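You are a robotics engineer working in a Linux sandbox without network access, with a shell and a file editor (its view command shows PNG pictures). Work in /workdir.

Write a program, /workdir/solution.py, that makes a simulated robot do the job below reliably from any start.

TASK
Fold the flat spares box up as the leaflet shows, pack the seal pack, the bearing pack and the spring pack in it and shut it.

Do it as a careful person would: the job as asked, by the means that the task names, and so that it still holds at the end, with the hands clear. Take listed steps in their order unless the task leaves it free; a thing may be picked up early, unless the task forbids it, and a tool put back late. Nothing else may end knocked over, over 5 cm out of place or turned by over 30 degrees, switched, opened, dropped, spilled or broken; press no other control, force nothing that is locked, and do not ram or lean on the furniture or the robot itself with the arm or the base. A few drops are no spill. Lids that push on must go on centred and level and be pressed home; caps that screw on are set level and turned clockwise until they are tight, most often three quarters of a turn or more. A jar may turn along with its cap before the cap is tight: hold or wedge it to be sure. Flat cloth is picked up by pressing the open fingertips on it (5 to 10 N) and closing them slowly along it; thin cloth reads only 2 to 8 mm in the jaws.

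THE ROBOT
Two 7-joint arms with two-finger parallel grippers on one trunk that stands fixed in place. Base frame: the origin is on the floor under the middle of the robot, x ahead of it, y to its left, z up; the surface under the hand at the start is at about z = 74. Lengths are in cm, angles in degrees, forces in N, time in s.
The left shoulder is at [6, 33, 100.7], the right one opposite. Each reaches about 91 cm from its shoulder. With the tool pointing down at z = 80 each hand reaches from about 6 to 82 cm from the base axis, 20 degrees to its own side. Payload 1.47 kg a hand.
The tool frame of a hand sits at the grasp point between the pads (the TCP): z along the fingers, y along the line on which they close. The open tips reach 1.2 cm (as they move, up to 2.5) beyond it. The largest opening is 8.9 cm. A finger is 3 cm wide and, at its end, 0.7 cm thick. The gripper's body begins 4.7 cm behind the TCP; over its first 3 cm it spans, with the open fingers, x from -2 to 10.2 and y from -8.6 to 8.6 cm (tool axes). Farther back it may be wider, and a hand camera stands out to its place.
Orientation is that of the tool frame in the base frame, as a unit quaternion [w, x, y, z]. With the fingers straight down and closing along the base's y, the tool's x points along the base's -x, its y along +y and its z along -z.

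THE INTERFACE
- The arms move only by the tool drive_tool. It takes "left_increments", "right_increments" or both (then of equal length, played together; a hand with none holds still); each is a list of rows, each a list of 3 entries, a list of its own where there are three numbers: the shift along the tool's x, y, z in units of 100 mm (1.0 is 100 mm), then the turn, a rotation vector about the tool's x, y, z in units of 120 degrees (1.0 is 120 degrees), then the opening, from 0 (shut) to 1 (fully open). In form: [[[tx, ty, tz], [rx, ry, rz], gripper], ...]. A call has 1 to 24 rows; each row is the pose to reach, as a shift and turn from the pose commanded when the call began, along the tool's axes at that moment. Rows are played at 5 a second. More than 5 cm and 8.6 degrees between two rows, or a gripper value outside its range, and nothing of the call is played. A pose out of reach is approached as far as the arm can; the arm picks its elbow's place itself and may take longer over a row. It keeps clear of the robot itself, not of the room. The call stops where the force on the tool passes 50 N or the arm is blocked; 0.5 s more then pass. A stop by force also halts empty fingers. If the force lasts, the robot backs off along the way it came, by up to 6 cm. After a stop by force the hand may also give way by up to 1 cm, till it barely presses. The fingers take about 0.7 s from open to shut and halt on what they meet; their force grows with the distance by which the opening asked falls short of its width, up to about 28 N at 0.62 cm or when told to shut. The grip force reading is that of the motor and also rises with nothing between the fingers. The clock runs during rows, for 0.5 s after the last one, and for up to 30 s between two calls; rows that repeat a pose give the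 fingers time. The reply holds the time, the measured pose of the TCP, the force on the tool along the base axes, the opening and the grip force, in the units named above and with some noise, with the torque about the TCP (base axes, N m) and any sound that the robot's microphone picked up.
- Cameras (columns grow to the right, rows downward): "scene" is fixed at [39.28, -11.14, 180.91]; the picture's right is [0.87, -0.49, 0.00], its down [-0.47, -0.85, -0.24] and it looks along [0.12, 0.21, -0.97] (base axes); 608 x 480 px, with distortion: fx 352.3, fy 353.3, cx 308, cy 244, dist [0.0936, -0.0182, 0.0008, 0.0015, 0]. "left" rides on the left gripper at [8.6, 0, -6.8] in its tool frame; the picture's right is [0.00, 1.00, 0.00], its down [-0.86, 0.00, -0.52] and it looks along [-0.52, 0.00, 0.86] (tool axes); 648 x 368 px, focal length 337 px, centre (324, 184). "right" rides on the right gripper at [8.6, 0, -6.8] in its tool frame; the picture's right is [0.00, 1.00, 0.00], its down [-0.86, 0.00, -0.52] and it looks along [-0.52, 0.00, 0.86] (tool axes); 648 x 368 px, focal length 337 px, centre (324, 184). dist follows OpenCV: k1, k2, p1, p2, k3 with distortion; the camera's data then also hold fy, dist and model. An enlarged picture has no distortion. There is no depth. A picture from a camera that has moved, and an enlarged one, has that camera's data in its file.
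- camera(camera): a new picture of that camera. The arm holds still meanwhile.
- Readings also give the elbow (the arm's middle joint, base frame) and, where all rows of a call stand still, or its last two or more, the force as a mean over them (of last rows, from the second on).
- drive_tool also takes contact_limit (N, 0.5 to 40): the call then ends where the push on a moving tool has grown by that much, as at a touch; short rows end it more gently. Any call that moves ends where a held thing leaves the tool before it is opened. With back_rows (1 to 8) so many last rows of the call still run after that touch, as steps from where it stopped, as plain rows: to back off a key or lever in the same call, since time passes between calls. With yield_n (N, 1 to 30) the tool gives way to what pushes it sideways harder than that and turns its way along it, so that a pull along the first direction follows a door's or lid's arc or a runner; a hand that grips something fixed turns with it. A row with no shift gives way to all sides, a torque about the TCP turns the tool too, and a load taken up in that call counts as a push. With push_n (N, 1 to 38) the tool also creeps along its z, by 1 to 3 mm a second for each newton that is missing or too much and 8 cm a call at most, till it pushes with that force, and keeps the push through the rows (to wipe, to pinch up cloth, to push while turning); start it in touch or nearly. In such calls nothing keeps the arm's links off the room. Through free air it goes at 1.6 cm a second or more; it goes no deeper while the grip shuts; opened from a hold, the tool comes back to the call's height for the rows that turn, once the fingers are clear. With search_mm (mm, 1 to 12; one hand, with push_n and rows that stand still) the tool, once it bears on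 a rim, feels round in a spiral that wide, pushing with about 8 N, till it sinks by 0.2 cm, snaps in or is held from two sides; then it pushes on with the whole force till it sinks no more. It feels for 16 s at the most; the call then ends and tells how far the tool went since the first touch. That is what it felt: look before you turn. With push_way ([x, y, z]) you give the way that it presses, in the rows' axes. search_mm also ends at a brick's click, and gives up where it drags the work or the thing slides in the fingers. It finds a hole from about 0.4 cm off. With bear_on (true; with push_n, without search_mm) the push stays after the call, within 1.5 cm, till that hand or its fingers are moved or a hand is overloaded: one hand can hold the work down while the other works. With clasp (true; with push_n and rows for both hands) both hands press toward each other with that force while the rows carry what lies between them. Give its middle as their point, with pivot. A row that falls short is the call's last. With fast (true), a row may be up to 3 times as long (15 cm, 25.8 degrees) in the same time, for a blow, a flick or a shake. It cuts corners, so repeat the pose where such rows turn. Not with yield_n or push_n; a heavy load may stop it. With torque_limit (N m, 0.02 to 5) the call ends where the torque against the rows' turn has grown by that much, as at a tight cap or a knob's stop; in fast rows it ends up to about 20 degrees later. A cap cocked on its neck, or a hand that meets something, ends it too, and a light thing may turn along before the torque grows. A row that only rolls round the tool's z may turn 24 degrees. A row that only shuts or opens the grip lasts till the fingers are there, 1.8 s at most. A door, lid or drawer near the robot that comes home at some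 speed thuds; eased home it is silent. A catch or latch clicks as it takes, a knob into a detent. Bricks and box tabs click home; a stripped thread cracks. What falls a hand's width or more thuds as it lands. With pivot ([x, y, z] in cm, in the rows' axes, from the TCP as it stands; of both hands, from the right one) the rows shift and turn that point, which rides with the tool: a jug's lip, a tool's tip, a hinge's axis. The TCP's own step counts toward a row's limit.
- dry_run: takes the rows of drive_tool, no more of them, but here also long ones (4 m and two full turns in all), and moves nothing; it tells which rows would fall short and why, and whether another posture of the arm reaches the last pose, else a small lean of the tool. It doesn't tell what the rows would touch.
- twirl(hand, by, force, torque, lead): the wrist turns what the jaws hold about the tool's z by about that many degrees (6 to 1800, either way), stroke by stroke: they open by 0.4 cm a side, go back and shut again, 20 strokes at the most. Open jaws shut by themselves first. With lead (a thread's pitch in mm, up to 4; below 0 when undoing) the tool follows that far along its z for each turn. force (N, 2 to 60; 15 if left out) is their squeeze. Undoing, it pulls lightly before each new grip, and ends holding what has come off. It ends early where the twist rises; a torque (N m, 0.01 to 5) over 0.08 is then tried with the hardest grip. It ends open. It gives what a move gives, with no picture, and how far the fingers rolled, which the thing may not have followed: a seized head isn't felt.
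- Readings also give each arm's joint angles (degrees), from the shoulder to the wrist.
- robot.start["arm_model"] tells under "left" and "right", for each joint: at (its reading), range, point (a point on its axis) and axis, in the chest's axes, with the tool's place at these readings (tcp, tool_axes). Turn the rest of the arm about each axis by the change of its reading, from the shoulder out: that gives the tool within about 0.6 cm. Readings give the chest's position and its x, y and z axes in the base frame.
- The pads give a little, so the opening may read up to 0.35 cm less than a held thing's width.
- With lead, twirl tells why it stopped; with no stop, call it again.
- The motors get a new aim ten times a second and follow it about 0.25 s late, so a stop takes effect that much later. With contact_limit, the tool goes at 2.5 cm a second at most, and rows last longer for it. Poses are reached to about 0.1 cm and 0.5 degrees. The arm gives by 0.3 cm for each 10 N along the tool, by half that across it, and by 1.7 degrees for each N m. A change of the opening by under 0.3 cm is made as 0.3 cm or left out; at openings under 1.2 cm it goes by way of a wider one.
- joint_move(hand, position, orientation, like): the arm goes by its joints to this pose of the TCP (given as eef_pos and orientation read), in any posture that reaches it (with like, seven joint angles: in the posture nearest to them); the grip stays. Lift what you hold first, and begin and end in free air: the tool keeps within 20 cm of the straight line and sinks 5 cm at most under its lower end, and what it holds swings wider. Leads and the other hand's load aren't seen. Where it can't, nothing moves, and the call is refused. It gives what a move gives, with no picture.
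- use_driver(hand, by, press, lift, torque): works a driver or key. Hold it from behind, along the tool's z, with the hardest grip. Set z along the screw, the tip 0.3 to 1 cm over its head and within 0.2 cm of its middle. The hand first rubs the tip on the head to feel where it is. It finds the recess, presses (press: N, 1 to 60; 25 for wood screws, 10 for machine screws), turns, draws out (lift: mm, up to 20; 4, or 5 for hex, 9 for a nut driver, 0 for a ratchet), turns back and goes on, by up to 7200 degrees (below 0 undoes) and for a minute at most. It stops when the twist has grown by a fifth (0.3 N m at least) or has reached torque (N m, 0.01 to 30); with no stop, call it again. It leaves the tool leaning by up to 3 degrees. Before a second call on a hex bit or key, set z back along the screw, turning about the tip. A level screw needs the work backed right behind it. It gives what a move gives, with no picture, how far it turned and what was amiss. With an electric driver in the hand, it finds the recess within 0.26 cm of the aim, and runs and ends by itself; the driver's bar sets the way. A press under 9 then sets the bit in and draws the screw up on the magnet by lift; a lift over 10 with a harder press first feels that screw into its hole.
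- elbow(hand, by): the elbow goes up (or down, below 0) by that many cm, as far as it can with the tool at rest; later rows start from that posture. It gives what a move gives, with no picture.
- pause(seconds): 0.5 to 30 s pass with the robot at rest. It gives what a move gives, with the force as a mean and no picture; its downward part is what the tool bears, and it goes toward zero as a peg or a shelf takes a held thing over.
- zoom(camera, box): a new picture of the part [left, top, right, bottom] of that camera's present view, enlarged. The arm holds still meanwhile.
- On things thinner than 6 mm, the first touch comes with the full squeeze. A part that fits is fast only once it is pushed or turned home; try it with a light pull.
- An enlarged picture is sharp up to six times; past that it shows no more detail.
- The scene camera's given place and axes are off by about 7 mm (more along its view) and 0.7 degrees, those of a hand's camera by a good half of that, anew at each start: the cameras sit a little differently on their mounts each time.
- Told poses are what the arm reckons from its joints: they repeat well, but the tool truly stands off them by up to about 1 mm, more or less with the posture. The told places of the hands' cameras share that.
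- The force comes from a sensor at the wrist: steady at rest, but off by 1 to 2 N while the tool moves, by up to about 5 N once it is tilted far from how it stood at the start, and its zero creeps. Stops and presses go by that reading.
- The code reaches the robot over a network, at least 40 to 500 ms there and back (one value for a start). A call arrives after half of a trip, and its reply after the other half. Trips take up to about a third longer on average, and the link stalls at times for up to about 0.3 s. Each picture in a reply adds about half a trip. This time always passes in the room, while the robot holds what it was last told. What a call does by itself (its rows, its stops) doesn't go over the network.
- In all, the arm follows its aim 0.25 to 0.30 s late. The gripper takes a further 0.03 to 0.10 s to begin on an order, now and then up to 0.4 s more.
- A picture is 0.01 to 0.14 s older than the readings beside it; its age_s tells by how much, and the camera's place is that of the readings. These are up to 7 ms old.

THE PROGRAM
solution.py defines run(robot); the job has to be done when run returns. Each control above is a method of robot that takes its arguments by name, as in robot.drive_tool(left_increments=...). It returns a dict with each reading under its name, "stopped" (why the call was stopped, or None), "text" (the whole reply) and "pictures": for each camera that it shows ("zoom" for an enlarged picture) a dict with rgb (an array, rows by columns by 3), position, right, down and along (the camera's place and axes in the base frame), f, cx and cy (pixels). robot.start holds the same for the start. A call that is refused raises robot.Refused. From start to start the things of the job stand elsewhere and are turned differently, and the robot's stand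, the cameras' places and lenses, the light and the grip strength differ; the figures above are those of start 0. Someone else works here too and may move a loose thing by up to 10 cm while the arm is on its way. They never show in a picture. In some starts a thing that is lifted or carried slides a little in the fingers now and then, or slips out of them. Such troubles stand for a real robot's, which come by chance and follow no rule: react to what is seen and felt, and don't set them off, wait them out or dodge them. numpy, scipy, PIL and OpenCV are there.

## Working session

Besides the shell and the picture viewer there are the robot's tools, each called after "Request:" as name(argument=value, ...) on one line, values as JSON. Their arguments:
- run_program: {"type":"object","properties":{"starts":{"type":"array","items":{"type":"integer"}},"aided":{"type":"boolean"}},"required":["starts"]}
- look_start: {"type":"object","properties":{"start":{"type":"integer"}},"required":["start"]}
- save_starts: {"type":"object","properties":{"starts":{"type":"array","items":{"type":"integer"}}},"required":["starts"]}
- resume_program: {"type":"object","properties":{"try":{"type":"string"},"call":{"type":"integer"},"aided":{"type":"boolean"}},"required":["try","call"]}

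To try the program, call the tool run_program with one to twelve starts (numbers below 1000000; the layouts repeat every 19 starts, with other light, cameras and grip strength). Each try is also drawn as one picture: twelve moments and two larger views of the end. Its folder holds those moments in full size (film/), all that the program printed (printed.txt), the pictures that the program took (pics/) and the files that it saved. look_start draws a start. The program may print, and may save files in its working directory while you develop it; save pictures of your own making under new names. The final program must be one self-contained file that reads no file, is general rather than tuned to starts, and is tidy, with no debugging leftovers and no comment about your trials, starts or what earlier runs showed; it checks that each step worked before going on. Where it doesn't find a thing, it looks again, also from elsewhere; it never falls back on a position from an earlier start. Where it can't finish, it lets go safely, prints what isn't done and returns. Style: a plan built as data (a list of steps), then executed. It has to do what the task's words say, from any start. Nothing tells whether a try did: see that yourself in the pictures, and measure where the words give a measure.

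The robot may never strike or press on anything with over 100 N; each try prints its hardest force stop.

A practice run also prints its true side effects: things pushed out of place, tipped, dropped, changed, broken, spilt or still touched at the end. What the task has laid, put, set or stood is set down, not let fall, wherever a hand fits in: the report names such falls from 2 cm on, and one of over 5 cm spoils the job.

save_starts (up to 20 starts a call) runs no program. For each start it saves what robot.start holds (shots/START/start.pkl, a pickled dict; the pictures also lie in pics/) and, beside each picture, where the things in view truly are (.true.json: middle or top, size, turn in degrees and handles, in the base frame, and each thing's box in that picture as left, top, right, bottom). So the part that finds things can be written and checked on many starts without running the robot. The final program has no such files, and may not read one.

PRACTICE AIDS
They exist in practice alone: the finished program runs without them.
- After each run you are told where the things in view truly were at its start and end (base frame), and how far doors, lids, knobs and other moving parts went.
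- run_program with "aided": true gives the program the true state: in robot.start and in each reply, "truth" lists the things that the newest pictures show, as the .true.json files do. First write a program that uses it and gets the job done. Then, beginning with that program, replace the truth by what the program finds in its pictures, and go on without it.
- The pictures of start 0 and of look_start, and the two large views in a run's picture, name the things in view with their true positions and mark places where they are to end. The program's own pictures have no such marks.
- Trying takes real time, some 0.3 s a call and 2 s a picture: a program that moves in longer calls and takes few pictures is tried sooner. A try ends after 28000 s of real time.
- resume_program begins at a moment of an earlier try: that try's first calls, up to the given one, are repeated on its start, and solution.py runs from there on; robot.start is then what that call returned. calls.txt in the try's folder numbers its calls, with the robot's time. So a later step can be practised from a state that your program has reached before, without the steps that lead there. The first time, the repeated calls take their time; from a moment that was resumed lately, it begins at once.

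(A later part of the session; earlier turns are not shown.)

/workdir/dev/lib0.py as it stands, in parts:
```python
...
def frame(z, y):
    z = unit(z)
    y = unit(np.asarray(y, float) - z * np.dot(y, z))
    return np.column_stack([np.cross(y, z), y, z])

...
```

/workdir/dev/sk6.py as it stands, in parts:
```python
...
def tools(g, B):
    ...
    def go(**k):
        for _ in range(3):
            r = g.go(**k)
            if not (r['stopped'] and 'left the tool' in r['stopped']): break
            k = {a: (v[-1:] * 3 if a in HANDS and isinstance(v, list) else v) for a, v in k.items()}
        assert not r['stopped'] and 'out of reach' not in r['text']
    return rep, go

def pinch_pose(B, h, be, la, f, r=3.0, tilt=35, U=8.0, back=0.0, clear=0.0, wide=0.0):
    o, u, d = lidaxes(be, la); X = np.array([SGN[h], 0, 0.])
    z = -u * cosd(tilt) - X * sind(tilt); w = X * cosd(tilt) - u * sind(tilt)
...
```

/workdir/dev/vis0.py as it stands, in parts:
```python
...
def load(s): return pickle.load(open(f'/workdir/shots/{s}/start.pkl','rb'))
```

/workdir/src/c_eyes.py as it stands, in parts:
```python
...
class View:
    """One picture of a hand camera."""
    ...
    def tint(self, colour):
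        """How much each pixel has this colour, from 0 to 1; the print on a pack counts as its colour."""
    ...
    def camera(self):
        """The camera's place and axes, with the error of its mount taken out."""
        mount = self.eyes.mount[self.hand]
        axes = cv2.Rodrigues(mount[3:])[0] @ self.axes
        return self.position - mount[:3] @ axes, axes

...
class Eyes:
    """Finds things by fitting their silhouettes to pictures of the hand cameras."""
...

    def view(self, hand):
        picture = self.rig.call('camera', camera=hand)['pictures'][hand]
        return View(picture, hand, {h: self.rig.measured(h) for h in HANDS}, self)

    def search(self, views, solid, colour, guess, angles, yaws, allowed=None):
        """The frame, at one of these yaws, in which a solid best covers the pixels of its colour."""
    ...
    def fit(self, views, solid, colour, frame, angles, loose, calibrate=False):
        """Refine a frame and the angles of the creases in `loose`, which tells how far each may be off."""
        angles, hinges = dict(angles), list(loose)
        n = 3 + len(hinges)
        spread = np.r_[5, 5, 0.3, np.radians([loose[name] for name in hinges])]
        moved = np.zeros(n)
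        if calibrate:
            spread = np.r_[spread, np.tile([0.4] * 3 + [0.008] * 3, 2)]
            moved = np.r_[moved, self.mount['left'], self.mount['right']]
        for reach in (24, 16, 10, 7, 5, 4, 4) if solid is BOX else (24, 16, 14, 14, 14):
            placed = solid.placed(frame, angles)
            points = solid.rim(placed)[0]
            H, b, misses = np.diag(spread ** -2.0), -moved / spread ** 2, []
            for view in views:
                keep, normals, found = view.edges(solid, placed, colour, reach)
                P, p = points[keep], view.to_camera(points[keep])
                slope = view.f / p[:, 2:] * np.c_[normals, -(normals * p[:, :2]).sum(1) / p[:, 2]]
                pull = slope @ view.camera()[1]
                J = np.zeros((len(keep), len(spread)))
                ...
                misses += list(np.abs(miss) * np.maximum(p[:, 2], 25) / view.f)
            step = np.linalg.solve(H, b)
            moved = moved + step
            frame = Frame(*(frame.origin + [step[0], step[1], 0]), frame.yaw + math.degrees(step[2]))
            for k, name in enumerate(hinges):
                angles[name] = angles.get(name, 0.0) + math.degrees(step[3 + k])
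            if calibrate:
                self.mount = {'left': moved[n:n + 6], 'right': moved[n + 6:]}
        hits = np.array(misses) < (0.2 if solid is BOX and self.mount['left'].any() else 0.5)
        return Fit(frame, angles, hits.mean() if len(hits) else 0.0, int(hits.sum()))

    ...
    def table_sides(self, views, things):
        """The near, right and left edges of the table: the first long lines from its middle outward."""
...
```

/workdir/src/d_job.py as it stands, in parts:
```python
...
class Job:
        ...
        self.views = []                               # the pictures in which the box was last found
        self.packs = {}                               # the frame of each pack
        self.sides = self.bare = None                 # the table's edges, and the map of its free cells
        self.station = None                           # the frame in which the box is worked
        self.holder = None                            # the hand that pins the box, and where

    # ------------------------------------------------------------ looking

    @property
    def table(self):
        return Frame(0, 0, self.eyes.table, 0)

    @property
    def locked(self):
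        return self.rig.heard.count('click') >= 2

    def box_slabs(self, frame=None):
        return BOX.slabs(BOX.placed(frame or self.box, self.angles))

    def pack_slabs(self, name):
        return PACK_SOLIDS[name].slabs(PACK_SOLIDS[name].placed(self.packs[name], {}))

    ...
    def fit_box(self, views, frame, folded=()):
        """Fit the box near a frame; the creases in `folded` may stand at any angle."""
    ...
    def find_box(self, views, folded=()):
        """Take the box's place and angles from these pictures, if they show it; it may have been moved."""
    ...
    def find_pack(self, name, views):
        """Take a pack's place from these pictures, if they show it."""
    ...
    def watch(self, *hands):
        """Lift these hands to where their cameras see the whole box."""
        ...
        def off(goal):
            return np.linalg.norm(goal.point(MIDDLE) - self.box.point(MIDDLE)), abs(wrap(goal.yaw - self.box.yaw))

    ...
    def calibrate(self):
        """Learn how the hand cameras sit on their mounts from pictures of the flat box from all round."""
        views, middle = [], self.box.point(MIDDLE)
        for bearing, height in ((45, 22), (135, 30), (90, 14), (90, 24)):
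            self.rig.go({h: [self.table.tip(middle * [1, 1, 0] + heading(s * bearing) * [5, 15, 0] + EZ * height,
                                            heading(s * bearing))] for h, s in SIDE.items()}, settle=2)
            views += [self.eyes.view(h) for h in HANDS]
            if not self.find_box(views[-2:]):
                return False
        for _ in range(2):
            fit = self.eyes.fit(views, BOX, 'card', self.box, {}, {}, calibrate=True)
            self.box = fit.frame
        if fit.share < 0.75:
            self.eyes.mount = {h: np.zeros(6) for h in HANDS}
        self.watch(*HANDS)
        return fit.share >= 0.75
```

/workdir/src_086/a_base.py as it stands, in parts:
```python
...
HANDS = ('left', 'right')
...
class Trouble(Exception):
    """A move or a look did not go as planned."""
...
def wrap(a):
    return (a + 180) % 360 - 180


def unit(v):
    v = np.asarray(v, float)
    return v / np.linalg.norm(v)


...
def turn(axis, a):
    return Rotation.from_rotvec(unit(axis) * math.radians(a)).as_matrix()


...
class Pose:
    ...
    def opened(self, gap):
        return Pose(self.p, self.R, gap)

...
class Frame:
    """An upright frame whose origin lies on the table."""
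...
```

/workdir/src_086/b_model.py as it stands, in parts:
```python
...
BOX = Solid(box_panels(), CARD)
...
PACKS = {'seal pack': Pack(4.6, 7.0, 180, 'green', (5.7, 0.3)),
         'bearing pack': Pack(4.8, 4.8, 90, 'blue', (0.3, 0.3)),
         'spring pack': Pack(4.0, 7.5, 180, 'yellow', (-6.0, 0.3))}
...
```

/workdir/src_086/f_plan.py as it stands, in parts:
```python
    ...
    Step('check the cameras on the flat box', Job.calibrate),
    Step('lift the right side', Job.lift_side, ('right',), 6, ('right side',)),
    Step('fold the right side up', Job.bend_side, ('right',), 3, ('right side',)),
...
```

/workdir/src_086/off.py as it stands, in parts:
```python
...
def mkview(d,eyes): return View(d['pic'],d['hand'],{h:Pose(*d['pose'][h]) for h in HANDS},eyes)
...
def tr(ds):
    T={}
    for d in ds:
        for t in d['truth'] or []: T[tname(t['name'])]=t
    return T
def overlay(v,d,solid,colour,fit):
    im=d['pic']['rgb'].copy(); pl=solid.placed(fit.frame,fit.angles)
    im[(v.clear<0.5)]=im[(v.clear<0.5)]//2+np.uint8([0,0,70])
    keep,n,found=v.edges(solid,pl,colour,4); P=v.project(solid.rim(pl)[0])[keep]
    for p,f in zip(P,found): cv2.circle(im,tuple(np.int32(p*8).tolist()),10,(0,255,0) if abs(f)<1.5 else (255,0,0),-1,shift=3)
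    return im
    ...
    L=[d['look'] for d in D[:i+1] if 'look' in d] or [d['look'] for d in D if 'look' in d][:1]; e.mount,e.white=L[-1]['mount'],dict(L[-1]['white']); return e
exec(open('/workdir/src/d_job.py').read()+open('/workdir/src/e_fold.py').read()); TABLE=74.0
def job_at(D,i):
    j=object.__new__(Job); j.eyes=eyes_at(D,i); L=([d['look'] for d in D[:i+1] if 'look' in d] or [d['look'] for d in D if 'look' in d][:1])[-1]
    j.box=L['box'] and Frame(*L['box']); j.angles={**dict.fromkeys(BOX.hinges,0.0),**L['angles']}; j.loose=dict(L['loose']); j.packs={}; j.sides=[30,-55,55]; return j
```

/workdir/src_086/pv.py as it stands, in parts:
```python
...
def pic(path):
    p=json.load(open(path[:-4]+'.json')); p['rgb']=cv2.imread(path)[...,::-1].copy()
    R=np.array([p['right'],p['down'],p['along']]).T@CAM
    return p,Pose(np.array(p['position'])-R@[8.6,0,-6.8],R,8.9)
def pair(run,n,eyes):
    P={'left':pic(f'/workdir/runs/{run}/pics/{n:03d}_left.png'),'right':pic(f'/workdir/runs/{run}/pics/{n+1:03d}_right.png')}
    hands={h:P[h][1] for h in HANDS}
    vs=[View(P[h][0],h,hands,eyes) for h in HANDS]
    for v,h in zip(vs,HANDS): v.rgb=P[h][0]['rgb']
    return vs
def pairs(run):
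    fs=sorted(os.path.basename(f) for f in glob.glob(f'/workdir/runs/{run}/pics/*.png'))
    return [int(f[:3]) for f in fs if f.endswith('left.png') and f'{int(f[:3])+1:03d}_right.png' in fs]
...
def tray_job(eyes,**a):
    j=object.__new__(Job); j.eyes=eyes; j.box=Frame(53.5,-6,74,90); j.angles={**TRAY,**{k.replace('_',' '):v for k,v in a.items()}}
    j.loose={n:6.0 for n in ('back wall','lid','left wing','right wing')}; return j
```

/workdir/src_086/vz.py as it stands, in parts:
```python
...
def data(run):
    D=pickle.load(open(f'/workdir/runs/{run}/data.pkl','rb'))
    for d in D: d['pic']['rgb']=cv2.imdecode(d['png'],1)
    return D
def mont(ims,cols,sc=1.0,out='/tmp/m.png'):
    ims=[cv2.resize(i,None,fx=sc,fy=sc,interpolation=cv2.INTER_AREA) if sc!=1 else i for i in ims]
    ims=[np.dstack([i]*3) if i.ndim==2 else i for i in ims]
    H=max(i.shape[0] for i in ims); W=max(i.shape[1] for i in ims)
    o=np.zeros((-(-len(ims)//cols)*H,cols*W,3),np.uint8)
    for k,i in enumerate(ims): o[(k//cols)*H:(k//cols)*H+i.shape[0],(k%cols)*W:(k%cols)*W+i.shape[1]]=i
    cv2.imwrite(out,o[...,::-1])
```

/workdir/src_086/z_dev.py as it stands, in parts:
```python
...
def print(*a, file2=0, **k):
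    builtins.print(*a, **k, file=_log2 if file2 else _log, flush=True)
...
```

View /tmp/m.png

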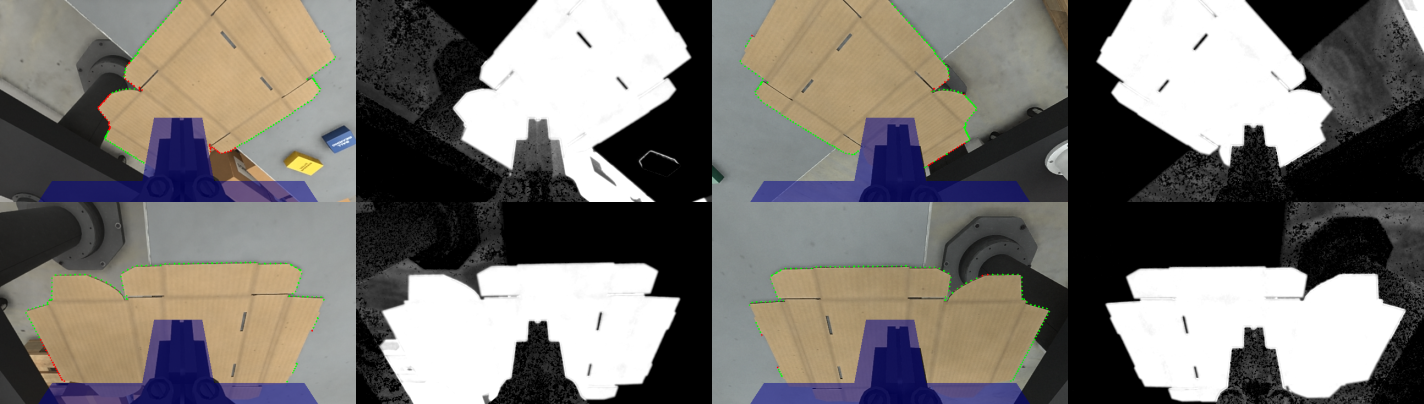

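```bash
cd /workdir/src; cat > /tmp/p2.py <<'E'
exec(open('/workdir/src/pv.py').read())
def pair2(run,n,eyes,gap):
    P={'left':pic(f'/workdir/runs/{run}/pics/{n:03d}_left.png'),'right':pic(f'/workdir/runs/{run}/pics/{n+1:03d}_right.png')}
    hands={h:P[h][1].opened(gap) for h in HANDS}
    vs=[View(P[h][0],h,hands,eyes) for h in HANDS]
    for v,h in zip(vs,HANDS): v.rgb=P[h][0]['rgb']
    return vs
E
cat > /tmp/a.py <<'E'
exec(open('/tmp/p2.py').read())
run='086_start261'
eyes=Eyes(None,74.0); pair(run,6,eyes)
j=tray_job(eyes); j.box=Frame(53.5,-10,74,90); j.angles=dict.fromkeys(BOX.hinges,0.0); j.loose={}; ims=[]
for n in (114,123,133,137,140,143,146,150,153,156,159,163,166,169):
    vs=pair2(run,n,eyes,0); f=j.fit_box(vs,j.box); ok=j.find_box(vs); print(n,ok,round(f.share,2),f.count,f.frame.origin,round(f.frame.yaw,1))
    if n==143: ims=[overlay(v,{'pic':{'rgb':v.rgb}},BOX,'card',f) for v in vs]
mont(ims,2,0.9)
E
./py /tmp/a.py
```

```text
114 True 0.14 62 [ 55.16 -10.62  74.  ] 89.5
123 True 0.06 25 [ 57.88 -11.73  74.  ] 84.2
133 True 0.5 191 [ 54.09 -10.36  74.  ] 90.6
137 True 0.61 260 [54.02 -8.84 74.  ] 90.9
140 True 0.47 123 [54.67 -9.02 74.  ] 90.7
143 False 0.43 175 [54.11 -9.95 74.  ] 88.8
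146 True 0.59 225 [ 54.12 -10.07  74.  ] 89.8
150 True 0.62 260 [54.02 -8.86 74.  ] 90.7
153 True 0.47 121 [54.64 -9.02 74.  ] 90.7
156 False 0.43 177 [54.   -9.98 74.  ] 89.2
159 True 0.6 231 [ 53.98 -10.02  74.  ] 89.3
163 True 0.61 259 [54.04 -8.83 74.  ] 90.8
166 True 0.47 119 [54.65 -9.   74.  ] 90.7
169 True 0.47 197 [ 53.89 -10.1   74.  ] 89.9
```

```bash
cd /workdir/src; cat > /tmp/b.py <<'E'
exec(open('/tmp/p2.py').read())
import pickle, multiprocessing as mp, inspect
src=open('/workdir/src/c_eyes.py').read().replace("        hits = np.array(misses) <","        self.misses = np.array(misses)\n        hits = np.array(misses) <"); exec(src)
runs=[os.path.basename(d) for d in sorted(glob.glob('/workdir/runs/08[246]_start*')) if '230' not in d]
TOL=(0.5,0.65,0.8,1.0)
def one(r):
    rng=np.random.default_rng(1); eyes=Eyes(None,74.0); ov=pair(r,6,eyes)+pair(r,9,eyes)
    j=tray_job(eyes); j.box=None; j.angles=dict.fromkeys(BOX.hinges,0.0); j.loose={}; j.packs={}
    good=[];bad=[];pk=[]
    sh=lambda:[(eyes.misses<t).mean() for t in TOL]
    if j.find_box(ov):
        j.fit_box(ov,j.box); good.append(sh()); j.sides=eyes.table_sides(ov,j.box_slabs())
        for n in PACKS: j.find_pack(n,ov); pk.append(sh())
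    Z={n:int(pic(f'/workdir/runs/{r}/pics/{n:03d}_left.png')[1].p[2]) for n in pairs(r)[:45]}
    N=list(Z); k=[i for i,n in enumerate(N) if Z[n]==90][0]
    for n in [n for n in N[:k] if Z[n]==103][-3:]+N[k-2:k+2]:
        vs=pair2(r,n,eyes,0); fr=eyes.search(vs,BOX,'card',Frame(55,0,74,0),j.angles,np.arange(0,360,6)); f=j.fit_box(vs,fr); good.append(sh())
        for _ in range(4):
            g=j.fit_box(vs,Frame(*(f.frame.origin+[*rng.normal(0,3,2),0]),f.frame.yaw+rng.normal(0,12)))
            if np.linalg.norm(g.frame.origin-f.frame.origin)>1.5 or abs(wrap(g.frame.yaw-f.frame.yaw))>4: bad.append(sh())
    return r,np.array(good),np.array(bad),np.array(pk)
cv2.setNumThreads(1)
with mp.get_context('fork').Pool(2) as p: R=p.map(one,runs)
for name,i,q in (('good',1,[0,2,10,50]),('bad',2,[50,90,98,100]),('packs',3,[0,2,10,50])):
    A=np.vstack([r[i] for r in R if len(r[i])]); print(name,len(A),q); print(np.percentile(A,q,axis=0).T.round(2))
print([(r[0][-3:],r[1].min(0).round(2).tolist()) for r in R if r[1][:,0].min()<0.62])
M=[]
for f in glob.glob('/workdir/runs/0[67]*/states.pkl'):
    S=pickle.load(open(f,'rb'))
    if 'lift the right side' in S: M+=list(pickle.loads(S['lift the right side'])['mount'].values())
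M=np.array(M); print(len(M),'mount cm',np.percentile(np.linalg.norm(M[:,:3],axis=1),[10,50,90,100]),'deg',np.degrees(np.percentile(np.linalg.norm(M[:,3:],axis=1),[10,50,90,100])))
E
time ./py /tmp/b.py
```

```text
multiprocessing.pool.RemoteTraceback: 
"""
Traceback (most recent call last):
  File "/tmp/b.py", line 7, in one
    rng=np.random.default_rng(1); eyes=Eyes(None,74.0); ov=pair(r,6,eyes)+pair(r,9,eyes)
                                                           ~~~~^^^^^^^^^^
  File "<string>", line 9, in pair
  File "<string>", line 5, in pic
FileNotFoundError: [Errno 2] No such file or directory: '/workdir/runs/082_start210/pics/006_left.json'
"""

The above exception was the direct cause of the following exception:

Traceback (most recent call last):
  File "/tmp/b.py", line 23, in <module>
    with mp.get_context('fork').Pool(2) as p: R=p.map(one,runs)
                                                ~~~~~^^^^^^^^^^
FileNotFoundError: [Errno 2] No such file or directory: '/workdir/runs/082_start210/pics/006_left.json'

real	0m45.363s
user	1m23.244s
sys	0m0.818s
```

```bash
cd /workdir/src; sed -i 's/ov=pair(r,6,eyes)+pair(r,9,eyes)/ov=pair(r,pairs(r)[0],eyes)+pair(r,pairs(r)[1],eyes)/' /tmp/b.py; time ./py /tmp/b.py 2>&1 | tail -30
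```

```text
good 231 [0, 2, 10, 50]
[[0.29 0.51 0.61 0.8 ]
 [0.33 0.57 0.66 0.85]
 [0.36 0.6  0.68 0.89]
 [0.36 0.6  0.68 0.89]]
bad 396 [50, 90, 98, 100]
[[0.16 0.27 0.39 0.57]
 [0.18 0.3  0.4  0.58]
 [0.2  0.32 0.42 0.6 ]
 [0.2  0.32 0.42 0.61]]
packs 87 [0, 2, 10, 50]
[[0.37 0.56 0.78 0.97]
 [0.51 0.65 0.84 0.98]
 [0.62 0.71 0.85 0.99]
 [0.74 0.8  0.89 0.99]]
[('212', [0.6, 0.66, 0.71, 0.71]), ('214', [0.58, 0.7, 0.7, 0.7]), ('221', [0.57, 0.6, 0.68, 0.68]), ('220', [0.59, 0.61, 0.61, 0.61]), ('228', [0.52, 0.58, 0.6, 0.6]), ('240', [0.29, 0.33, 0.36, 0.36]), ('234', [0.52, 0.55, 0.55, 0.55]), ('242', [0.61, 0.63, 0.64, 0.64]), ('261', [0.43, 0.53, 0.53, 0.53])]
66 mount cm [0.26 0.54 0.94 1.02] deg [0.26 0.48 0.79 1.09]
real	1m28.624s
user	2m40.756s
sys	0m1.379s
```

```bash
cd /workdir/src; python3 - <<'E'
s=open('c_eyes.py').read()
s=s.replace("""        for reach in (24, 16, 10, 7, 5, 4, 4) if solid is BOX else (24, 16, 14, 14, 14):
""","""        fine = solid is BOX and (calibrate or self.calibrated)
        for reach in (24, 16, 10, 7, 5, 4, 4) if fine else (24, 16, 14, 14, 14):
""")
s=s.replace("""        hits = np.array(misses) < (0.2 if solid is BOX and self.mount['left'].any() else 0.5)
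""","""        hits = np.array(misses) < (0.2 if fine else 0.5 if self.calibrated else 0.8)
""")
s=s.replace("""    def view(self, hand):
""","""    @property
    def calibrated(self):
        return self.mount['left'].any()

    def view(self, hand):
""")
open('c_eyes.py','w').write(s)
E
sed -i "s/^print(\[(r\[0\].*/print([(r[0][-3:],r[1][:,2].round(2).tolist()) for r in R if r[1][:,2].min()<0.7])/; /^M=/,\$d" /tmp/b.py; ./py /tmp/b.py 2>&1 | tail -30
```

```text
good 231 [0, 2, 10, 50]
[[0.3  0.42 0.64 0.82]
 [0.33 0.58 0.73 0.87]
 [0.36 0.61 0.77 0.9 ]
 [0.38 0.68 0.83 0.91]]
bad 365 [50, 90, 98, 100]
[[0.15 0.27 0.38 0.58]
 [0.18 0.32 0.43 0.61]
 [0.21 0.35 0.46 0.64]
 [0.25 0.38 0.54 0.67]]
packs 87 [0, 2, 10, 50]
[[0.37 0.56 0.78 0.97]
 [0.51 0.65 0.84 0.98]
 [0.62 0.71 0.85 0.99]
 [0.74 0.8  0.89 0.99]]
[('228', [0.85, 0.74, 0.83, 0.73, 0.97, 0.86, 0.69, 0.83]), ('240', [0.96, 0.93, 0.89, 0.36, 0.97, 0.89, 0.89]), ('234', [0.88, 0.74, 0.62, 0.59, 0.61, 0.93, 0.57, 0.61]), ('242', [0.94, 0.79, 0.83, 0.82, 0.87, 0.69, 0.83, 0.82]), ('261', [0.85, 0.63, 0.68, 0.69, 0.82, 0.89, 0.71, 0.74])]
```

```bash
cd /workdir/src; cat > /tmp/a.py <<'E'
exec(open('/tmp/p2.py').read())
ims=[]
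for r,idx in (('086_start234',(5,)),('084_start240',(2,))):
    eyes=Eyes(None,74.0); pair(r,pairs(r)[0],eyes); print(eyes.white)
    j=tray_job(eyes); j.angles=dict.fromkeys(BOX.hinges,0.0); j.loose={}
    Z={n:int(pic(f'/workdir/runs/{r}/pics/{n:03d}_left.png')[1].p[2]) for n in pairs(r)[:45]}
    N=list(Z); k=[i for i,n in enumerate(N) if Z[n]==90][0]; L=[n for n in N[:k] if Z[n]==103][-3:]+N[k-2:k+2]
    for i in idx:
        n=L[i]; vs=pair2(r,n,eyes,0); fr=eyes.search(vs,BOX,'card',Frame(55,0,74,0),j.angles,np.arange(0,360,6)); f=j.fit_box(vs,fr); print(r,n,f.share,f.frame.origin,f.frame.yaw)
        for v in vs: ims+=[overlay(v,{'pic':{'rgb':v.rgb}},BOX,'card',f),np.uint8(np.dstack([v.tint('card')]*3)*255)]
mont(ims,4,0.55)
E
./py /tmp/a.py
```

```text
{'left': array([0.99, 1.  , 1.  ], dtype=float32), 'right': array([0.98, 1.  , 1.01], dtype=float32)}
086_start234 122 0.5703125 [ 51.5  -10.04  74.  ] 89.37141135094157
{'left': array([0.97, 1.02, 1.01], dtype=float32), 'right': array([1.04, 1.01, 0.95], dtype=float32)}
084_start240 59 0.35772357723577236 [ 27.01 -68.24  74.  ] -102.74927402376801
```

View /tmp/m.png

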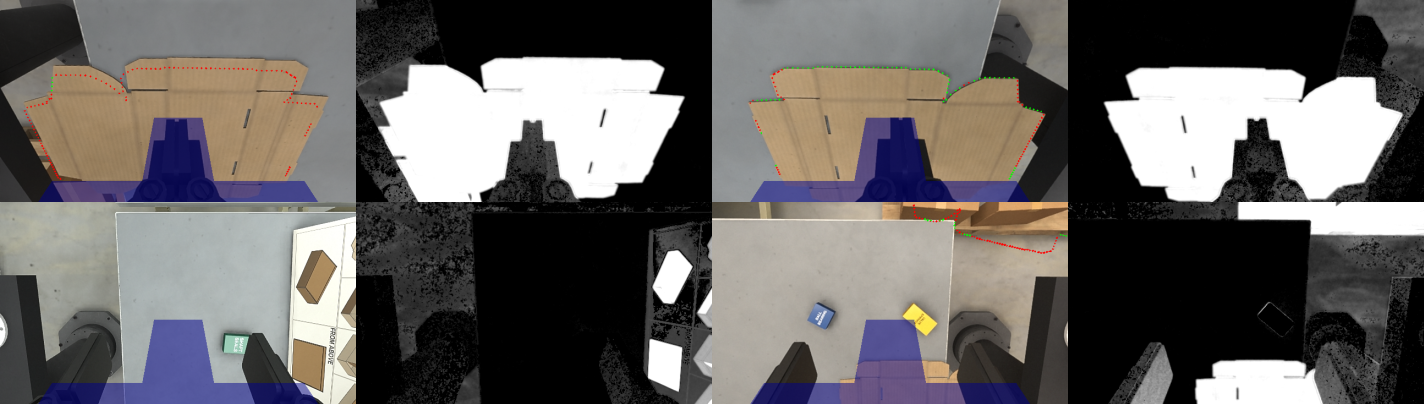

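```bash
cd /workdir/src; python3 - <<'E'
s=open('c_eyes.py').read()
s=s.replace("""        fine = solid is BOX and (calibrate or self.calibrated)
        for reach in (24, 16, 10, 7, 5, 4, 4) if fine else (24, 16, 14, 14, 14):
""","""        if not self.calibrated:
            reaches, tolerance = (32, 28, 24, 20, 20), 0.9
        elif solid is BOX:
            reaches, tolerance = (24, 16, 10, 7, 5, 4, 4), 0.2
        else:
            reaches, tolerance = (24, 16, 14, 14, 14), 0.5
        for reach in reaches:
""")
s=s.replace("""        hits = np.array(misses) < (0.2 if fine else 0.5 if self.calibrated else 0.8)
""","""        hits = np.array(misses) < tolerance
""")
s=s.replace("""    @property
    def calibrated(self):
        return self.mount['left'].any()

""","")
s=s.replace("if not self.calibrated:","if not self.mount['left'].any():")
open('c_eyes.py','w').write(s)
s=open('d_job.py').read()
old=s[s.index("            if not self.find_box(views[-2:]):"):s.index("        return fit.share >= 0.75")]
new='''        for _ in range(3):
            fit = self.eyes.fit(views, BOX, 'card', self.box, {}, {}, calibrate=True)
            self.box = fit.frame
        if fit.share < 0.75:
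            self.eyes.mount = {h: np.zeros(6) for h in HANDS}
            raise Trouble('the pictures do not agree')
        self.watch(*HANDS)
        return True
'''
s=s.replace(old+"        return fit.share >= 0.75\n",new)
open('d_job.py','w').write(s)
E
tail -18 d_job.py
sed -i "s/TOL=(0.5,0.65,0.8,1.0)/TOL=(0.5,0.7,0.9,1.1)/; s/if Z\[n\]==103\]\[-3:\]/if Z[n]==103 and abs(pic(f'\/workdir\/runs\/{r}\/pics\/{n:03d}_left.png')[1].p[1])<35][-3:]/" /tmp/b.py; ./py /tmp/b.py 2>&1 | tail -30
cat > /tmp/d.py <<'E'
exec(open('/tmp/p2.py').read())
import multiprocessing as mp
runs=[os.path.basename(d) for d in sorted(glob.glob('/workdir/runs/08[246]_start*')) if '230' not in d]
def cal(j,views):
    j.eyes.mount={h:np.zeros(6) for h in HANDS}
    for _ in range(3): fit=j.eyes.fit(views,BOX,'card',j.box,{},{},calibrate=True); j.box=fit.frame
    return fit
def one(r):
    rng=np.random.default_rng(int(r[-3:])); eyes=Eyes(None,74.0); pair(r,pairs(r)[0],eyes)
    j=tray_job(eyes); j.angles=dict.fromkeys(BOX.hinges,0.0); j.loose={}; j.box=Frame(52,-10,74,90)
    Z={n:int(pic(f'/workdir/runs/{r}/pics/{n:03d}_left.png')[1].p[2]) for n in pairs(r)[:45]}
    N=list(Z); k=[i for i,n in enumerate(N) if Z[n]==90][0]
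    views=sum((pair2(r,n,eyes,0) for n in N[k-2:k+2]),[]); ok=j.find_box(views[-2:]); f=cal(j,views); M=dict(eyes.mount); ref=j.box
    cams=[v.camera() for v in views]; out=[]
    for t in range(3):   # a mount error of 1.2 cm and 1.2 degrees
        E={h:(unit(rng.normal(size=3))*1.2,turn(rng.normal(size=3),1.2)) for h in HANDS}
        for v,(p,A) in zip(views,cams): v.position=p+E[v.hand][0]@A; v.axes=E[v.hand][1]@A
        eyes.mount={h:np.zeros(6) for h in HANDS}; j.box=Frame(*(ref.origin+[1,-1,0]),ref.yaw+3)
        s=j.fit_box(views[2:4],j.box).share; ok2=j.find_box(views[2:4]); g=cal(j,views)
        out.append((round(s,2),round(g.share,2),round(np.linalg.norm(j.box.origin-ref.origin),2)))
    return r[-3:],ok,round(f.share,2),out
cv2.setNumThreads(1)
with mp.get_context('fork').Pool(2) as p: R=p.map(one,runs)
print('real',sorted(float(r[2]) for r in R)[:8],all(r[1] for r in R)); A=np.array([o for r in R for o in r[3]]); print(np.percentile(A,[0,5,25,50,95,100],axis=0).T)
E
./py /tmp/d.py
```

```text
            elif not self.bring_box():
                raise Trouble('the box would not go back to its place')

    def calibrate(self):
        """Learn how the hand cameras sit on their mounts from pictures of the flat box from all round."""
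        views, middle = [], self.box.point(MIDDLE)
        for bearing, height in ((45, 22), (135, 30), (90, 14), (90, 24)):
            self.rig.go({h: [self.table.tip(middle * [1, 1, 0] + heading(s * bearing) * [5, 15, 0] + EZ * height,
                                            heading(s * bearing))] for h, s in SIDE.items()}, settle=2)
            views += [self.eyes.view(h) for h in HANDS]
        for _ in range(3):
            fit = self.eyes.fit(views, BOX, 'card', self.box, {}, {}, calibrate=True)
            self.box = fit.frame
        if fit.share < 0.75:
            self.eyes.mount = {h: np.zeros(6) for h in HANDS}
            raise Trouble('the pictures do not agree')
        self.watch(*HANDS)
        return True
good 231 [0, 2, 10, 50]
[[0.29 0.36 0.62 0.82]
 [0.31 0.6  0.76 0.89]
 [0.38 0.75 0.83 0.91]
 [0.42 0.81 0.86 0.91]]
bad 246 [50, 90, 98, 100]
[[0.14 0.26 0.32 0.53]
 [0.18 0.3  0.39 0.62]
 [0.21 0.35 0.46 0.72]
 [0.23 0.38 0.49 0.74]]
packs 87 [0, 2, 10, 50]
[[0.42 0.5  0.75 0.97]
 [0.48 0.68 0.84 0.98]
 [0.7  0.76 0.86 0.98]
 [0.82 0.86 0.91 0.98]]
[('240', [0.96, 0.93, 0.9, 0.38, 0.97, 0.9, 0.89]), ('234', [0.92, 0.75, 0.78, 0.78, 0.75, 0.92, 0.69, 0.74]), ('261', [0.89, 0.69, 0.8, 0.81, 0.87, 0.89, 0.86, 0.81])]
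real [0.85, 0.86, 0.86, 0.86, 0.86, 0.87, 0.87, 0.88] True
[[0.33 0.51 0.66 0.79 0.94 0.98]
 [0.85 0.86 0.88 0.9  0.94 0.94]
 [0.   0.   0.01 0.01 0.02 0.06]]
```

```bash
cd /workdir/src; cat > /tmp/e.py <<'E'
import sys
exec(open('/workdir/src/off.py').read())
import glob,os,pickle
if sys.argv[1]=='old': exec(open('/workdir/src_086/c_eyes.py').read())
E=[];miss=0
for f in sorted(glob.glob('/workdir/runs/07*/data.pkl')):
    try: D=data(os.path.basename(os.path.dirname(f)))
    except Exception as e: continue
    for i,d in enumerate(D):
        if 'aside' in d['tag'] and d['truth'] and d['pose'][d['hand']][0][2]<90:
            T=tr([d]); p=d['pose'][d['hand']][0]
            N=[n for n in PACKS if n in T and np.linalg.norm(np.array(T[n]['centre'][:2])-p[:2])<3]
            if not N: continue
            j=job_at(D,i); j.eyes.mount={h:np.zeros(6) for h in HANDS}; j.box=Frame(0,0,74,0); n=N[0]; j.packs={n:Frame(*p[:2],74,0)}
            if j.find_pack(n,[mkview(d,j.eyes)]): E.append([np.linalg.norm(j.packs[n].origin[:2]-T[n]['centre'][:2]),abs((j.packs[n].yaw-T[n]['yaw']+45)%90-45)])
            else: miss+=1
print(sys.argv[1],len(E),miss,np.percentile(E,[50,90,100],axis=0).T)
E
./py /tmp/e.py old & ./py /tmp/e.py new; wait
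cat > /tmp/a.py <<'E'
exec(open('/tmp/p2.py').read())
ims=[]
for r in ('086_start229','086_start231','086_start232'):
    fs=sorted(glob.glob(f'/workdir/runs/{r}/pics/*t.png'))
    lo=[f for f in fs if int(os.path.basename(f)[:3])>300 and 82<pic(f)[1].p[2]<89]
    print(r,[(os.path.basename(f)[:5],pic(f)[1].p[:2].round().tolist()) for f in lo])
    for f in lo[-12:]:
        if abs(pic(f)[1].p[1]+6)<9:
            im=pic(f)[0]['rgb']; cv2.putText(im,r[-3:]+' '+os.path.basename(f)[:5],(4,28),0,0.9,(255,0,0),2); ims.append(im)
mont(ims,5,0.42)
E
./py /tmp/a.py
```

```text
new 40 0 [[0.34 0.58 0.75]
 [0.29 0.73 1.91]]
old 40 0 [[ 0.34  0.59  0.75]
 [ 0.23  0.65 14.69]]
086_start229 [('395_l', [47.0, 20.0]), ('414_l', [48.0, 20.0]), ('423_l', [53.0, -0.0]), ('430_r', [52.0, -0.0]), ('438_r', [53.0, -0.0]), ('446_l', [36.0, 17.0]), ('454_l', [53.0, -6.0]), ('461_r', [66.0, -42.0]), ('470_r', [54.0, -12.0])]
086_start231 [('362_l', [63.0, 35.0]), ('370_l', [54.0, -2.0]), ('378_r', [51.0, -39.0]), ('386_r', [53.0, -7.0]), ('395_r', [53.0, -8.0]), ('403_r', [53.0, -7.0]), ('410_r', [66.0, -35.0]), ('419_r', [53.0, -13.0])]
086_start232 [('383_l', [47.0, 19.0]), ('391_l', [53.0, -1.0]), ('399_r', [60.0, -41.0]), ('407_r', [53.0, -7.0]), ('415_r', [53.0, -8.0]), ('424_r', [53.0, -7.0]), ('431_r', [71.0, -44.0]), ('439_r', [53.0, -13.0])]
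```

View /tmp/m.png

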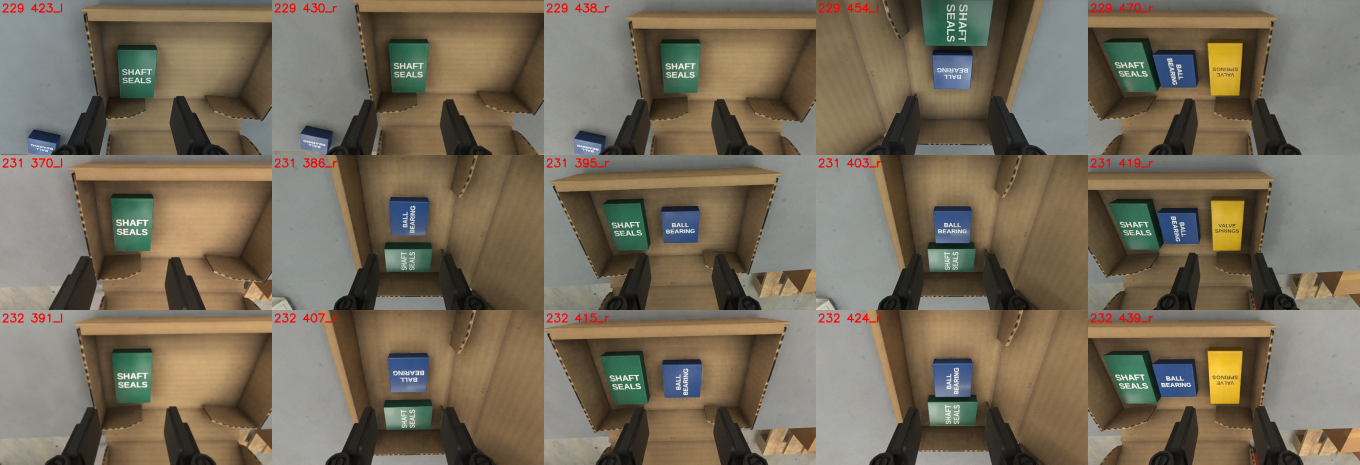

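```bash
cd /workdir/src; ./mk final; cd ..; awk 'length>120' solution.py | head; diff solution_086.py solution.py | grep -c '^[<>]'; sed -n '/def survey/,/return True/p' solution.py; cp solution.py solution_087.py; rm -rf src_087; cp -r src src_087
```

```text
38
    def survey(self):
        """Find the box, the table's edges and the packs, and choose where to fold."""
        for hand, s in SIDE.items():
            self.rig.hop(hand, self.table.tip([52, s * 34, 34], s * EY, gap=MAX_GAP))
        views = self.overview()
        if not self.find_box(views):
            views += self.overview(44) + self.overview(66)
            if not self.find_box(views):
                return False
        for _ in range(2):  # once the packs are known, their edges cannot pass for the table's
            self.sides = self.eyes.table_sides(views, self.all_slabs())
            missed = [name for name in PACKS if not self.find_pack(name, views)]
        if missed:
            self.find_packs(missed)
        under_things = (room(~footprint(self.all_slabs())) < 2.5) & self.on_table()
        self.bare = self.eyes.bare_table(views, self.sides) | under_things
        self.station = Frame(max(51.5, self.sides[0] + 7), -10, self.eyes.table, 90)
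        return True
```

Request:
run_program(starts=[230,261,236,237,238,239,241,243,244,245,246,249])

```text
start 230: the program ran to its end; ended at 796 s after 382 calls; force stops 0; side effects: none; picture: runs/087_start230/film.png
truly, at the start (base frame, cm): flat spares box middle [58.1, 18.1, 74.1], turned 168.0 degrees; seal pack middle [44.3, 39.5, 74.9], turned -139.0 degrees; flat spares box inside top [58.1, 18.0, 74.3], turned 168.0 degrees; bearing pack middle [44.6, -15.8, 74.9], turned -55.0 degrees; spring pack middle [43.3, -27.5, 74.9], turned -7.0 degrees; flat spares box lid flap middle [52.8, -6.3, 74.1], turned to 0.0 degrees (shut 90.0, open 0.0); flat spares box right lid wing middle [43.2, 3.5, 74.1], turned to 0.0 degrees (shut 90.0, open 0.0); flat spares box right side middle [45.8, 20.8, 74.1], turned to 0.0 degrees (shut 90.0, open 0.0); flat spares box lid middle [54.5, 1.4, 74.1], turned to -0.0 degrees (shut 90.0, open 0.0); flat spares box right back ear middle [44.0, 12.2, 74.1], turned to 0.0 degrees (shut 90.0, open 0.0); flat spares box right front ear middle [47.8, 29.6, 74.1], turned to -0.0 degrees (shut 90.0, open 0.0); flat spares box left lid wing middle [65.6, -1.3, 74.1], turned to 0.0 degrees (shut 90.0, open 0.0); flat spares box back wall middle [56.2, 9.5, 74.1], turned to -0.0 degrees (shut 90.0, open 0.0); flat spares box front wall middle [60.0, 26.7, 74.1], turned to -0.0 degrees (shut 90.0, open 0.0); flat spares box wall top middle [60.6, 29.4, 74.1], turned to -0.0 degrees (shut 90.0, open 0.0); flat spares box inner wall middle [61.1, 32.0, 74.1], turned to -0.0 degrees (shut 90.0, open 0.0)
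truly, at the end (base frame, cm): flat spares box inside top [53.2, -6.2, 74.3], turned 89.0 degrees; flat spares box left lid wing middle [52.7, -15.8, 77.2], turned to 94.4 degrees (shut 90.0, open 0.0); flat spares box right lid wing middle [53.2, 3.5, 77.2], turned to 90.2 degrees (shut 90.0, open 0.0); flat spares box left side middle [53.1, -16.4, 76.6], turned to 90.4 degrees (shut 90.0, open 0.0); flat spares box right side middle [53.6, 3.9, 76.6], turned to 89.9 degrees (shut 90.0, open 0.0); flat spares box lid middle [52.7, -6.2, 78.9], turned to 92.7 degrees (shut 90.0, open 0.0); flat spares box wall top middle [59.5, -6.4, 79.0], turned to 80.6 degrees (shut 90.0, open 0.0); flat spares box back wall middle [46.8, -6.1, 76.6], turned to 87.4 degrees (shut 90.0, open 0.0); flat spares box lid flap middle [58.6, -6.4, 77.0], turned to 86.9 degrees (shut 90.0, open 0.0); flat spares box inner wall middle [59.1, -6.4, 76.7], turned to 98.4 degrees (shut 90.0, open 0.0); flat spares box front wall middle [59.8, -6.4, 76.6], turned to 89.5 degrees (shut 90.0, open 0.0)
truly, parts that move: flat spares box lid flap turns from 90 (shut) to 0 (open) degrees: 0 at the start, 0 to 107.5 on the way, 86.9 at the end; flat spares box right lid wing turns from 90 (shut) to 0 (open) degrees: 0 at the start, -0.5 to 152.4 on the way, 90.2 at the end; flat spares box right side turns from 90 (shut) to 0 (open) degrees: 0 at the start, 0 to 145.7 on the way, 89.9 at the end; flat spares box lid turns from 90 (shut) to 0 (open) degrees: -0 at the start, -0.1 to 92.7 on the way, 92.7 at the end; flat spares box right back ear turns from 90 (shut) to 0 (open) degrees: 0 at the start, -26.7 to 164.4 on the way, 89.4 at the end; flat spares box right front ear turns from 90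 (shut) to 0 (open) degrees: -0 at the start, -26.7 to 151.6 on the way, 89.6 at the end; flat spares box left lid wing turns from 90 (shut) to 0 (open) degrees: 0 at the start, 0 to 159.9 on the way, 94.4 at the end; flat spares box back wall turns from 90 (shut) to 0 (open) degrees: -0 at the start, -0.6 to 90.7 on the way, 87.4 at the end
The box is folded, packed and shut.

start 261: the program ran to its end; ended at 795 s after 381 calls; force stops 0; side effects: none; picture: runs/087_start261/film.png
truly, at the start (base frame, cm): flat spares box middle [63.3, 0.6, 74.1], turned -13.0 degrees; seal pack middle [64.6, 35.1, 74.9], turned 55.0 degrees; flat spares box inside top [63.3, 0.7, 74.3], turned -13.0 degrees; bearing pack middle [55.0, -24.2, 74.9], turned 179.0 degrees; spring pack middle [55.6, -35.5, 74.9], turned 21.0 degrees; flat spares box left front ear middle [49.0, -5.3, 74.1], turned to -0.0 degrees (shut 90.0, open 0.0); flat spares box left back ear middle [53.1, 12.0, 74.1], turned to 0.0 degrees (shut 90.0, open 0.0); flat spares box inner wall middle [60.0, -13.3, 74.1], turned to -0.0 degrees (shut 90.0, open 0.0); flat spares box left lid wing middle [56.1, 20.1, 74.1], turned to 0.0 degrees (shut 90.0, open 0.0); flat spares box left side middle [51.0, 3.4, 74.1], turned to 0.0 degrees (shut 90.0, open 0.0); flat spares box wall top middle [60.6, -10.7, 74.1], turned to -0.0 degrees (shut 90.0, open 0.0); flat spares box front wall middle [61.3, -8.0, 74.1], turned to -0.0 degrees (shut 90.0, open 0.0); flat spares box back wall middle [65.3, 9.2, 74.1], turned to -0.0 degrees (shut 90.0, open 0.0); flat spares box lid middle [67.2, 17.2, 74.1], turned to -0.0 degrees (shut 90.0, open 0.0); flat spares box lid flap middle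 [69.0, 24.9, 74.1], turned to 0.0 degrees (shut 90.0, open 0.0); flat spares box right front ear middle [73.5, -11.0, 74.1], turned to -0.0 degrees (shut 90.0, open 0.0)
truly, at the end (base frame, cm): flat spares box inside top [53.9, -6.7, 74.3], turned 88.0 degrees; flat spares box left lid wing middle [53.3, -16.4, 76.9], turned to 88.6 degrees (shut 90.0, open 0.0); flat spares box right lid wing middle [53.8, 3.0, 76.9], turned to 90.2 degrees (shut 90.0, open 0.0); flat spares box left side middle [53.8, -16.9, 76.6], turned to 90.3 degrees (shut 90.0, open 0.0); flat spares box right side middle [54.3, 3.4, 76.6], turned to 90.0 degrees (shut 90.0, open 0.0); flat spares box lid middle [53.4, -6.7, 78.7], turned to 94.6 degrees (shut 90.0, open 0.0); flat spares box wall top middle [60.2, -6.9, 79.0], turned to 80.6 degrees (shut 90.0, open 0.0); flat spares box back wall middle [47.5, -6.5, 76.6], turned to 87.5 degrees (shut 90.0, open 0.0); flat spares box inner wall middle [59.8, -6.9, 76.7], turned to 98.5 degrees (shut 90.0, open 0.0); flat spares box lid flap middle [59.3, -6.9, 76.5], turned to 85.0 degrees (shut 90.0, open 0.0); flat spares box front wall middle [60.5, -6.9, 76.6], turned to 89.5 degrees (shut 90.0, open 0.0)
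truly, parts that move: flat spares box left front ear turns from 90 (shut) to 0 (open) degrees: -0 at the start, -27.1 to 149.2 on the way, 89.6 at the end; flat spares box left back ear turns from 90 (shut) to 0 (open) degrees: 0 at the start, -27.1 to 159.1 on the way, 89.4 at the end; flat spares box inner wall turns from 90 (shut) to 0 (open) degrees: -0 at the start, -0 to 109.2 on the way, 98.5 at the end; flat spares box left lid wing turns from 90 (shut) to 0 (open) degrees: 0 at the start, -0.6 to 152.6 on the way, 88.6 at the end; flat spares box left side turns from 90 (shut) to 0 (open) degrees: 0 at the start, 0 to 145.8 on the way, 90.3 at the end; flat spares box wall top turns from 90 (shut) to 0 (open) degrees: -0 at the start, -0 to 97.9 on the way, 80.6 at the end; flat spares box front wall turns from 90 (shut) to 0 (open) degrees: -0 at the start, -0 to 91.9 on the way, 89.5 at the end; flat spares box back wall turns from 90 (shut) to 0 (open) degrees: -0 at the start, -0.8 to 90.7 on the way, 87.5 at the end
The box is folded, packed and shut.

start 236: the program ran to its end; ended at 861 s after 419 calls; force stops 1, the hardest at 50 N; side effects: none; picture: runs/087_start236/film.png
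truly, at the start (base frame, cm): flat spares box middle [58.6, -14.8, 74.1], turned -88.0 degrees; seal pack middle [49.6, 36.9, 74.9], turned -170.0 degrees; flat spares box inside top [58.8, -14.8, 74.3], turned -88.0 degrees; bearing pack middle [48.6, -35.7, 74.9], turned -99.0 degrees; spring pack middle [75.6, -33.5, 74.9], turned -133.0 degrees; flat spares box right front ear middle [50.1, -27.6, 74.1], turned to -0.0 degrees (shut 90.0, open 0.0); flat spares box left front ear middle [49.2, -2.6, 74.1], turned to -0.0 degrees (shut 90.0, open 0.0); flat spares box inner wall middle [44.4, -15.3, 74.1], turned to -0.0 degrees (shut 90.0, open 0.0); flat spares box right side middle [59.0, -27.3, 74.1], turned to 0.0 degrees (shut 90.0, open 0.0); flat spares box wall top middle [47.0, -15.2, 74.1], turned to -0.0 degrees (shut 90.0, open 0.0); flat spares box front wall middle [49.8, -15.1, 74.1], turned to -0.0 degrees (shut 90.0, open 0.0); flat spares box left side middle [58.2, -2.2, 74.1], turned to 0.0 degrees (shut 90.0, open 0.0); flat spares box right back ear middle [67.8, -27.0, 74.1], turned to 0.0 degrees (shut 90.0, open 0.0); flat spares box left back ear middle [66.9, -1.9, 74.1], turned to 0.0 degrees (shut 90.0, open 0.0); flat spares box back wall middle [67.4, -14.5, 74.1], turned to -0.0 degrees (shut 90.0, open 0.0)
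truly, at the end (base frame, cm): flat spares box middle [53.7, -5.6, 74.1], turned 91.0 degrees; flat spares box inside top [53.5, -5.6, 74.3], turned 91.0 degrees; flat spares box right lid wing middle [53.0, 4.0, 77.1], turned to 91.6 degrees (shut 90.0, open 0.0); flat spares box left lid wing middle [53.5, -15.3, 77.1], turned to 90.8 degrees (shut 90.0, open 0.0); flat spares box right side middle [53.4, 4.6, 76.6], turned to 89.4 degrees (shut 90.0, open 0.0); flat spares box left side middle [53.9, -15.7, 76.6], turned to 90.7 degrees (shut 90.0, open 0.0); flat spares box lid middle [53.0, -5.6, 78.8], turned to 93.5 degrees (shut 90.0, open 0.0); flat spares box wall top middle [59.8, -5.5, 79.0], turned to 80.6 degrees (shut 90.0, open 0.0); flat spares box back wall middle [47.2, -5.8, 76.6], turned to 87.4 degrees (shut 90.0, open 0.0); flat spares box lid flap middle [58.9, -5.5, 76.8], turned to 86.1 degrees (shut 90.0, open 0.0); flat spares box inner wall middle [59.4, -5.5, 76.7], turned to 98.4 degrees (shut 90.0, open 0.0); flat spares box front wall middle [60.1, -5.5, 76.6], turned to 89.5 degrees (shut 90.0, open 0.0)
truly, parts that move: flat spares box right front ear turns from 90 (shut) to 0 (open) degrees: -0 at the start, -25.8 to 152.6 on the way, 89.6 at the end; flat spares box left front ear turns from 90 (shut) to 0 (open) degrees: -0 at the start, -28.2 to 147.7 on the way, 89.6 at the end; flat spares box inner wall turns from 90 (shut) to 0 (open) degrees: -0 at the start, -0 to 109.7 on the way, 98.4 at the end; flat spares box right side turns from 90 (shut) to 0 (open) degrees: 0 at the start, 0 to 145.4 on the way, 89.4 at the end; flat spares box wall top turns from 90 (shut) to 0 (open) degrees: -0 at the start, -0 to 97.7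 on the way, 80.6 at the end; flat spares box front wall turns from 90 (shut) to 0 (open) degrees: -0 at the start, -0 to 91 on the way, 89.5 at the end; flat spares box left side turns from 90 (shut) to 0 (open) degrees: 0 at the start, 0 to 146.7 on the way, 90.7 at the end; flat spares box right back ear turns from 90 (shut) to 0 (open) degrees: 0 at the start, -25.8 to 161.6 on the way, 89.4 at the end
turn the flat box lid toward the robot: stopped in row 4 (right hand): the force on the tool passed its limit at 50 N (the readings are from after the stop); the commanded pose is now the measured one
The box is folded, packed and shut.

start 237: the program ran to its end; ended at 893 s after 411 calls; force stops 1, the hardest at 50 N; side effects: none; picture: runs/087_start237/film.png
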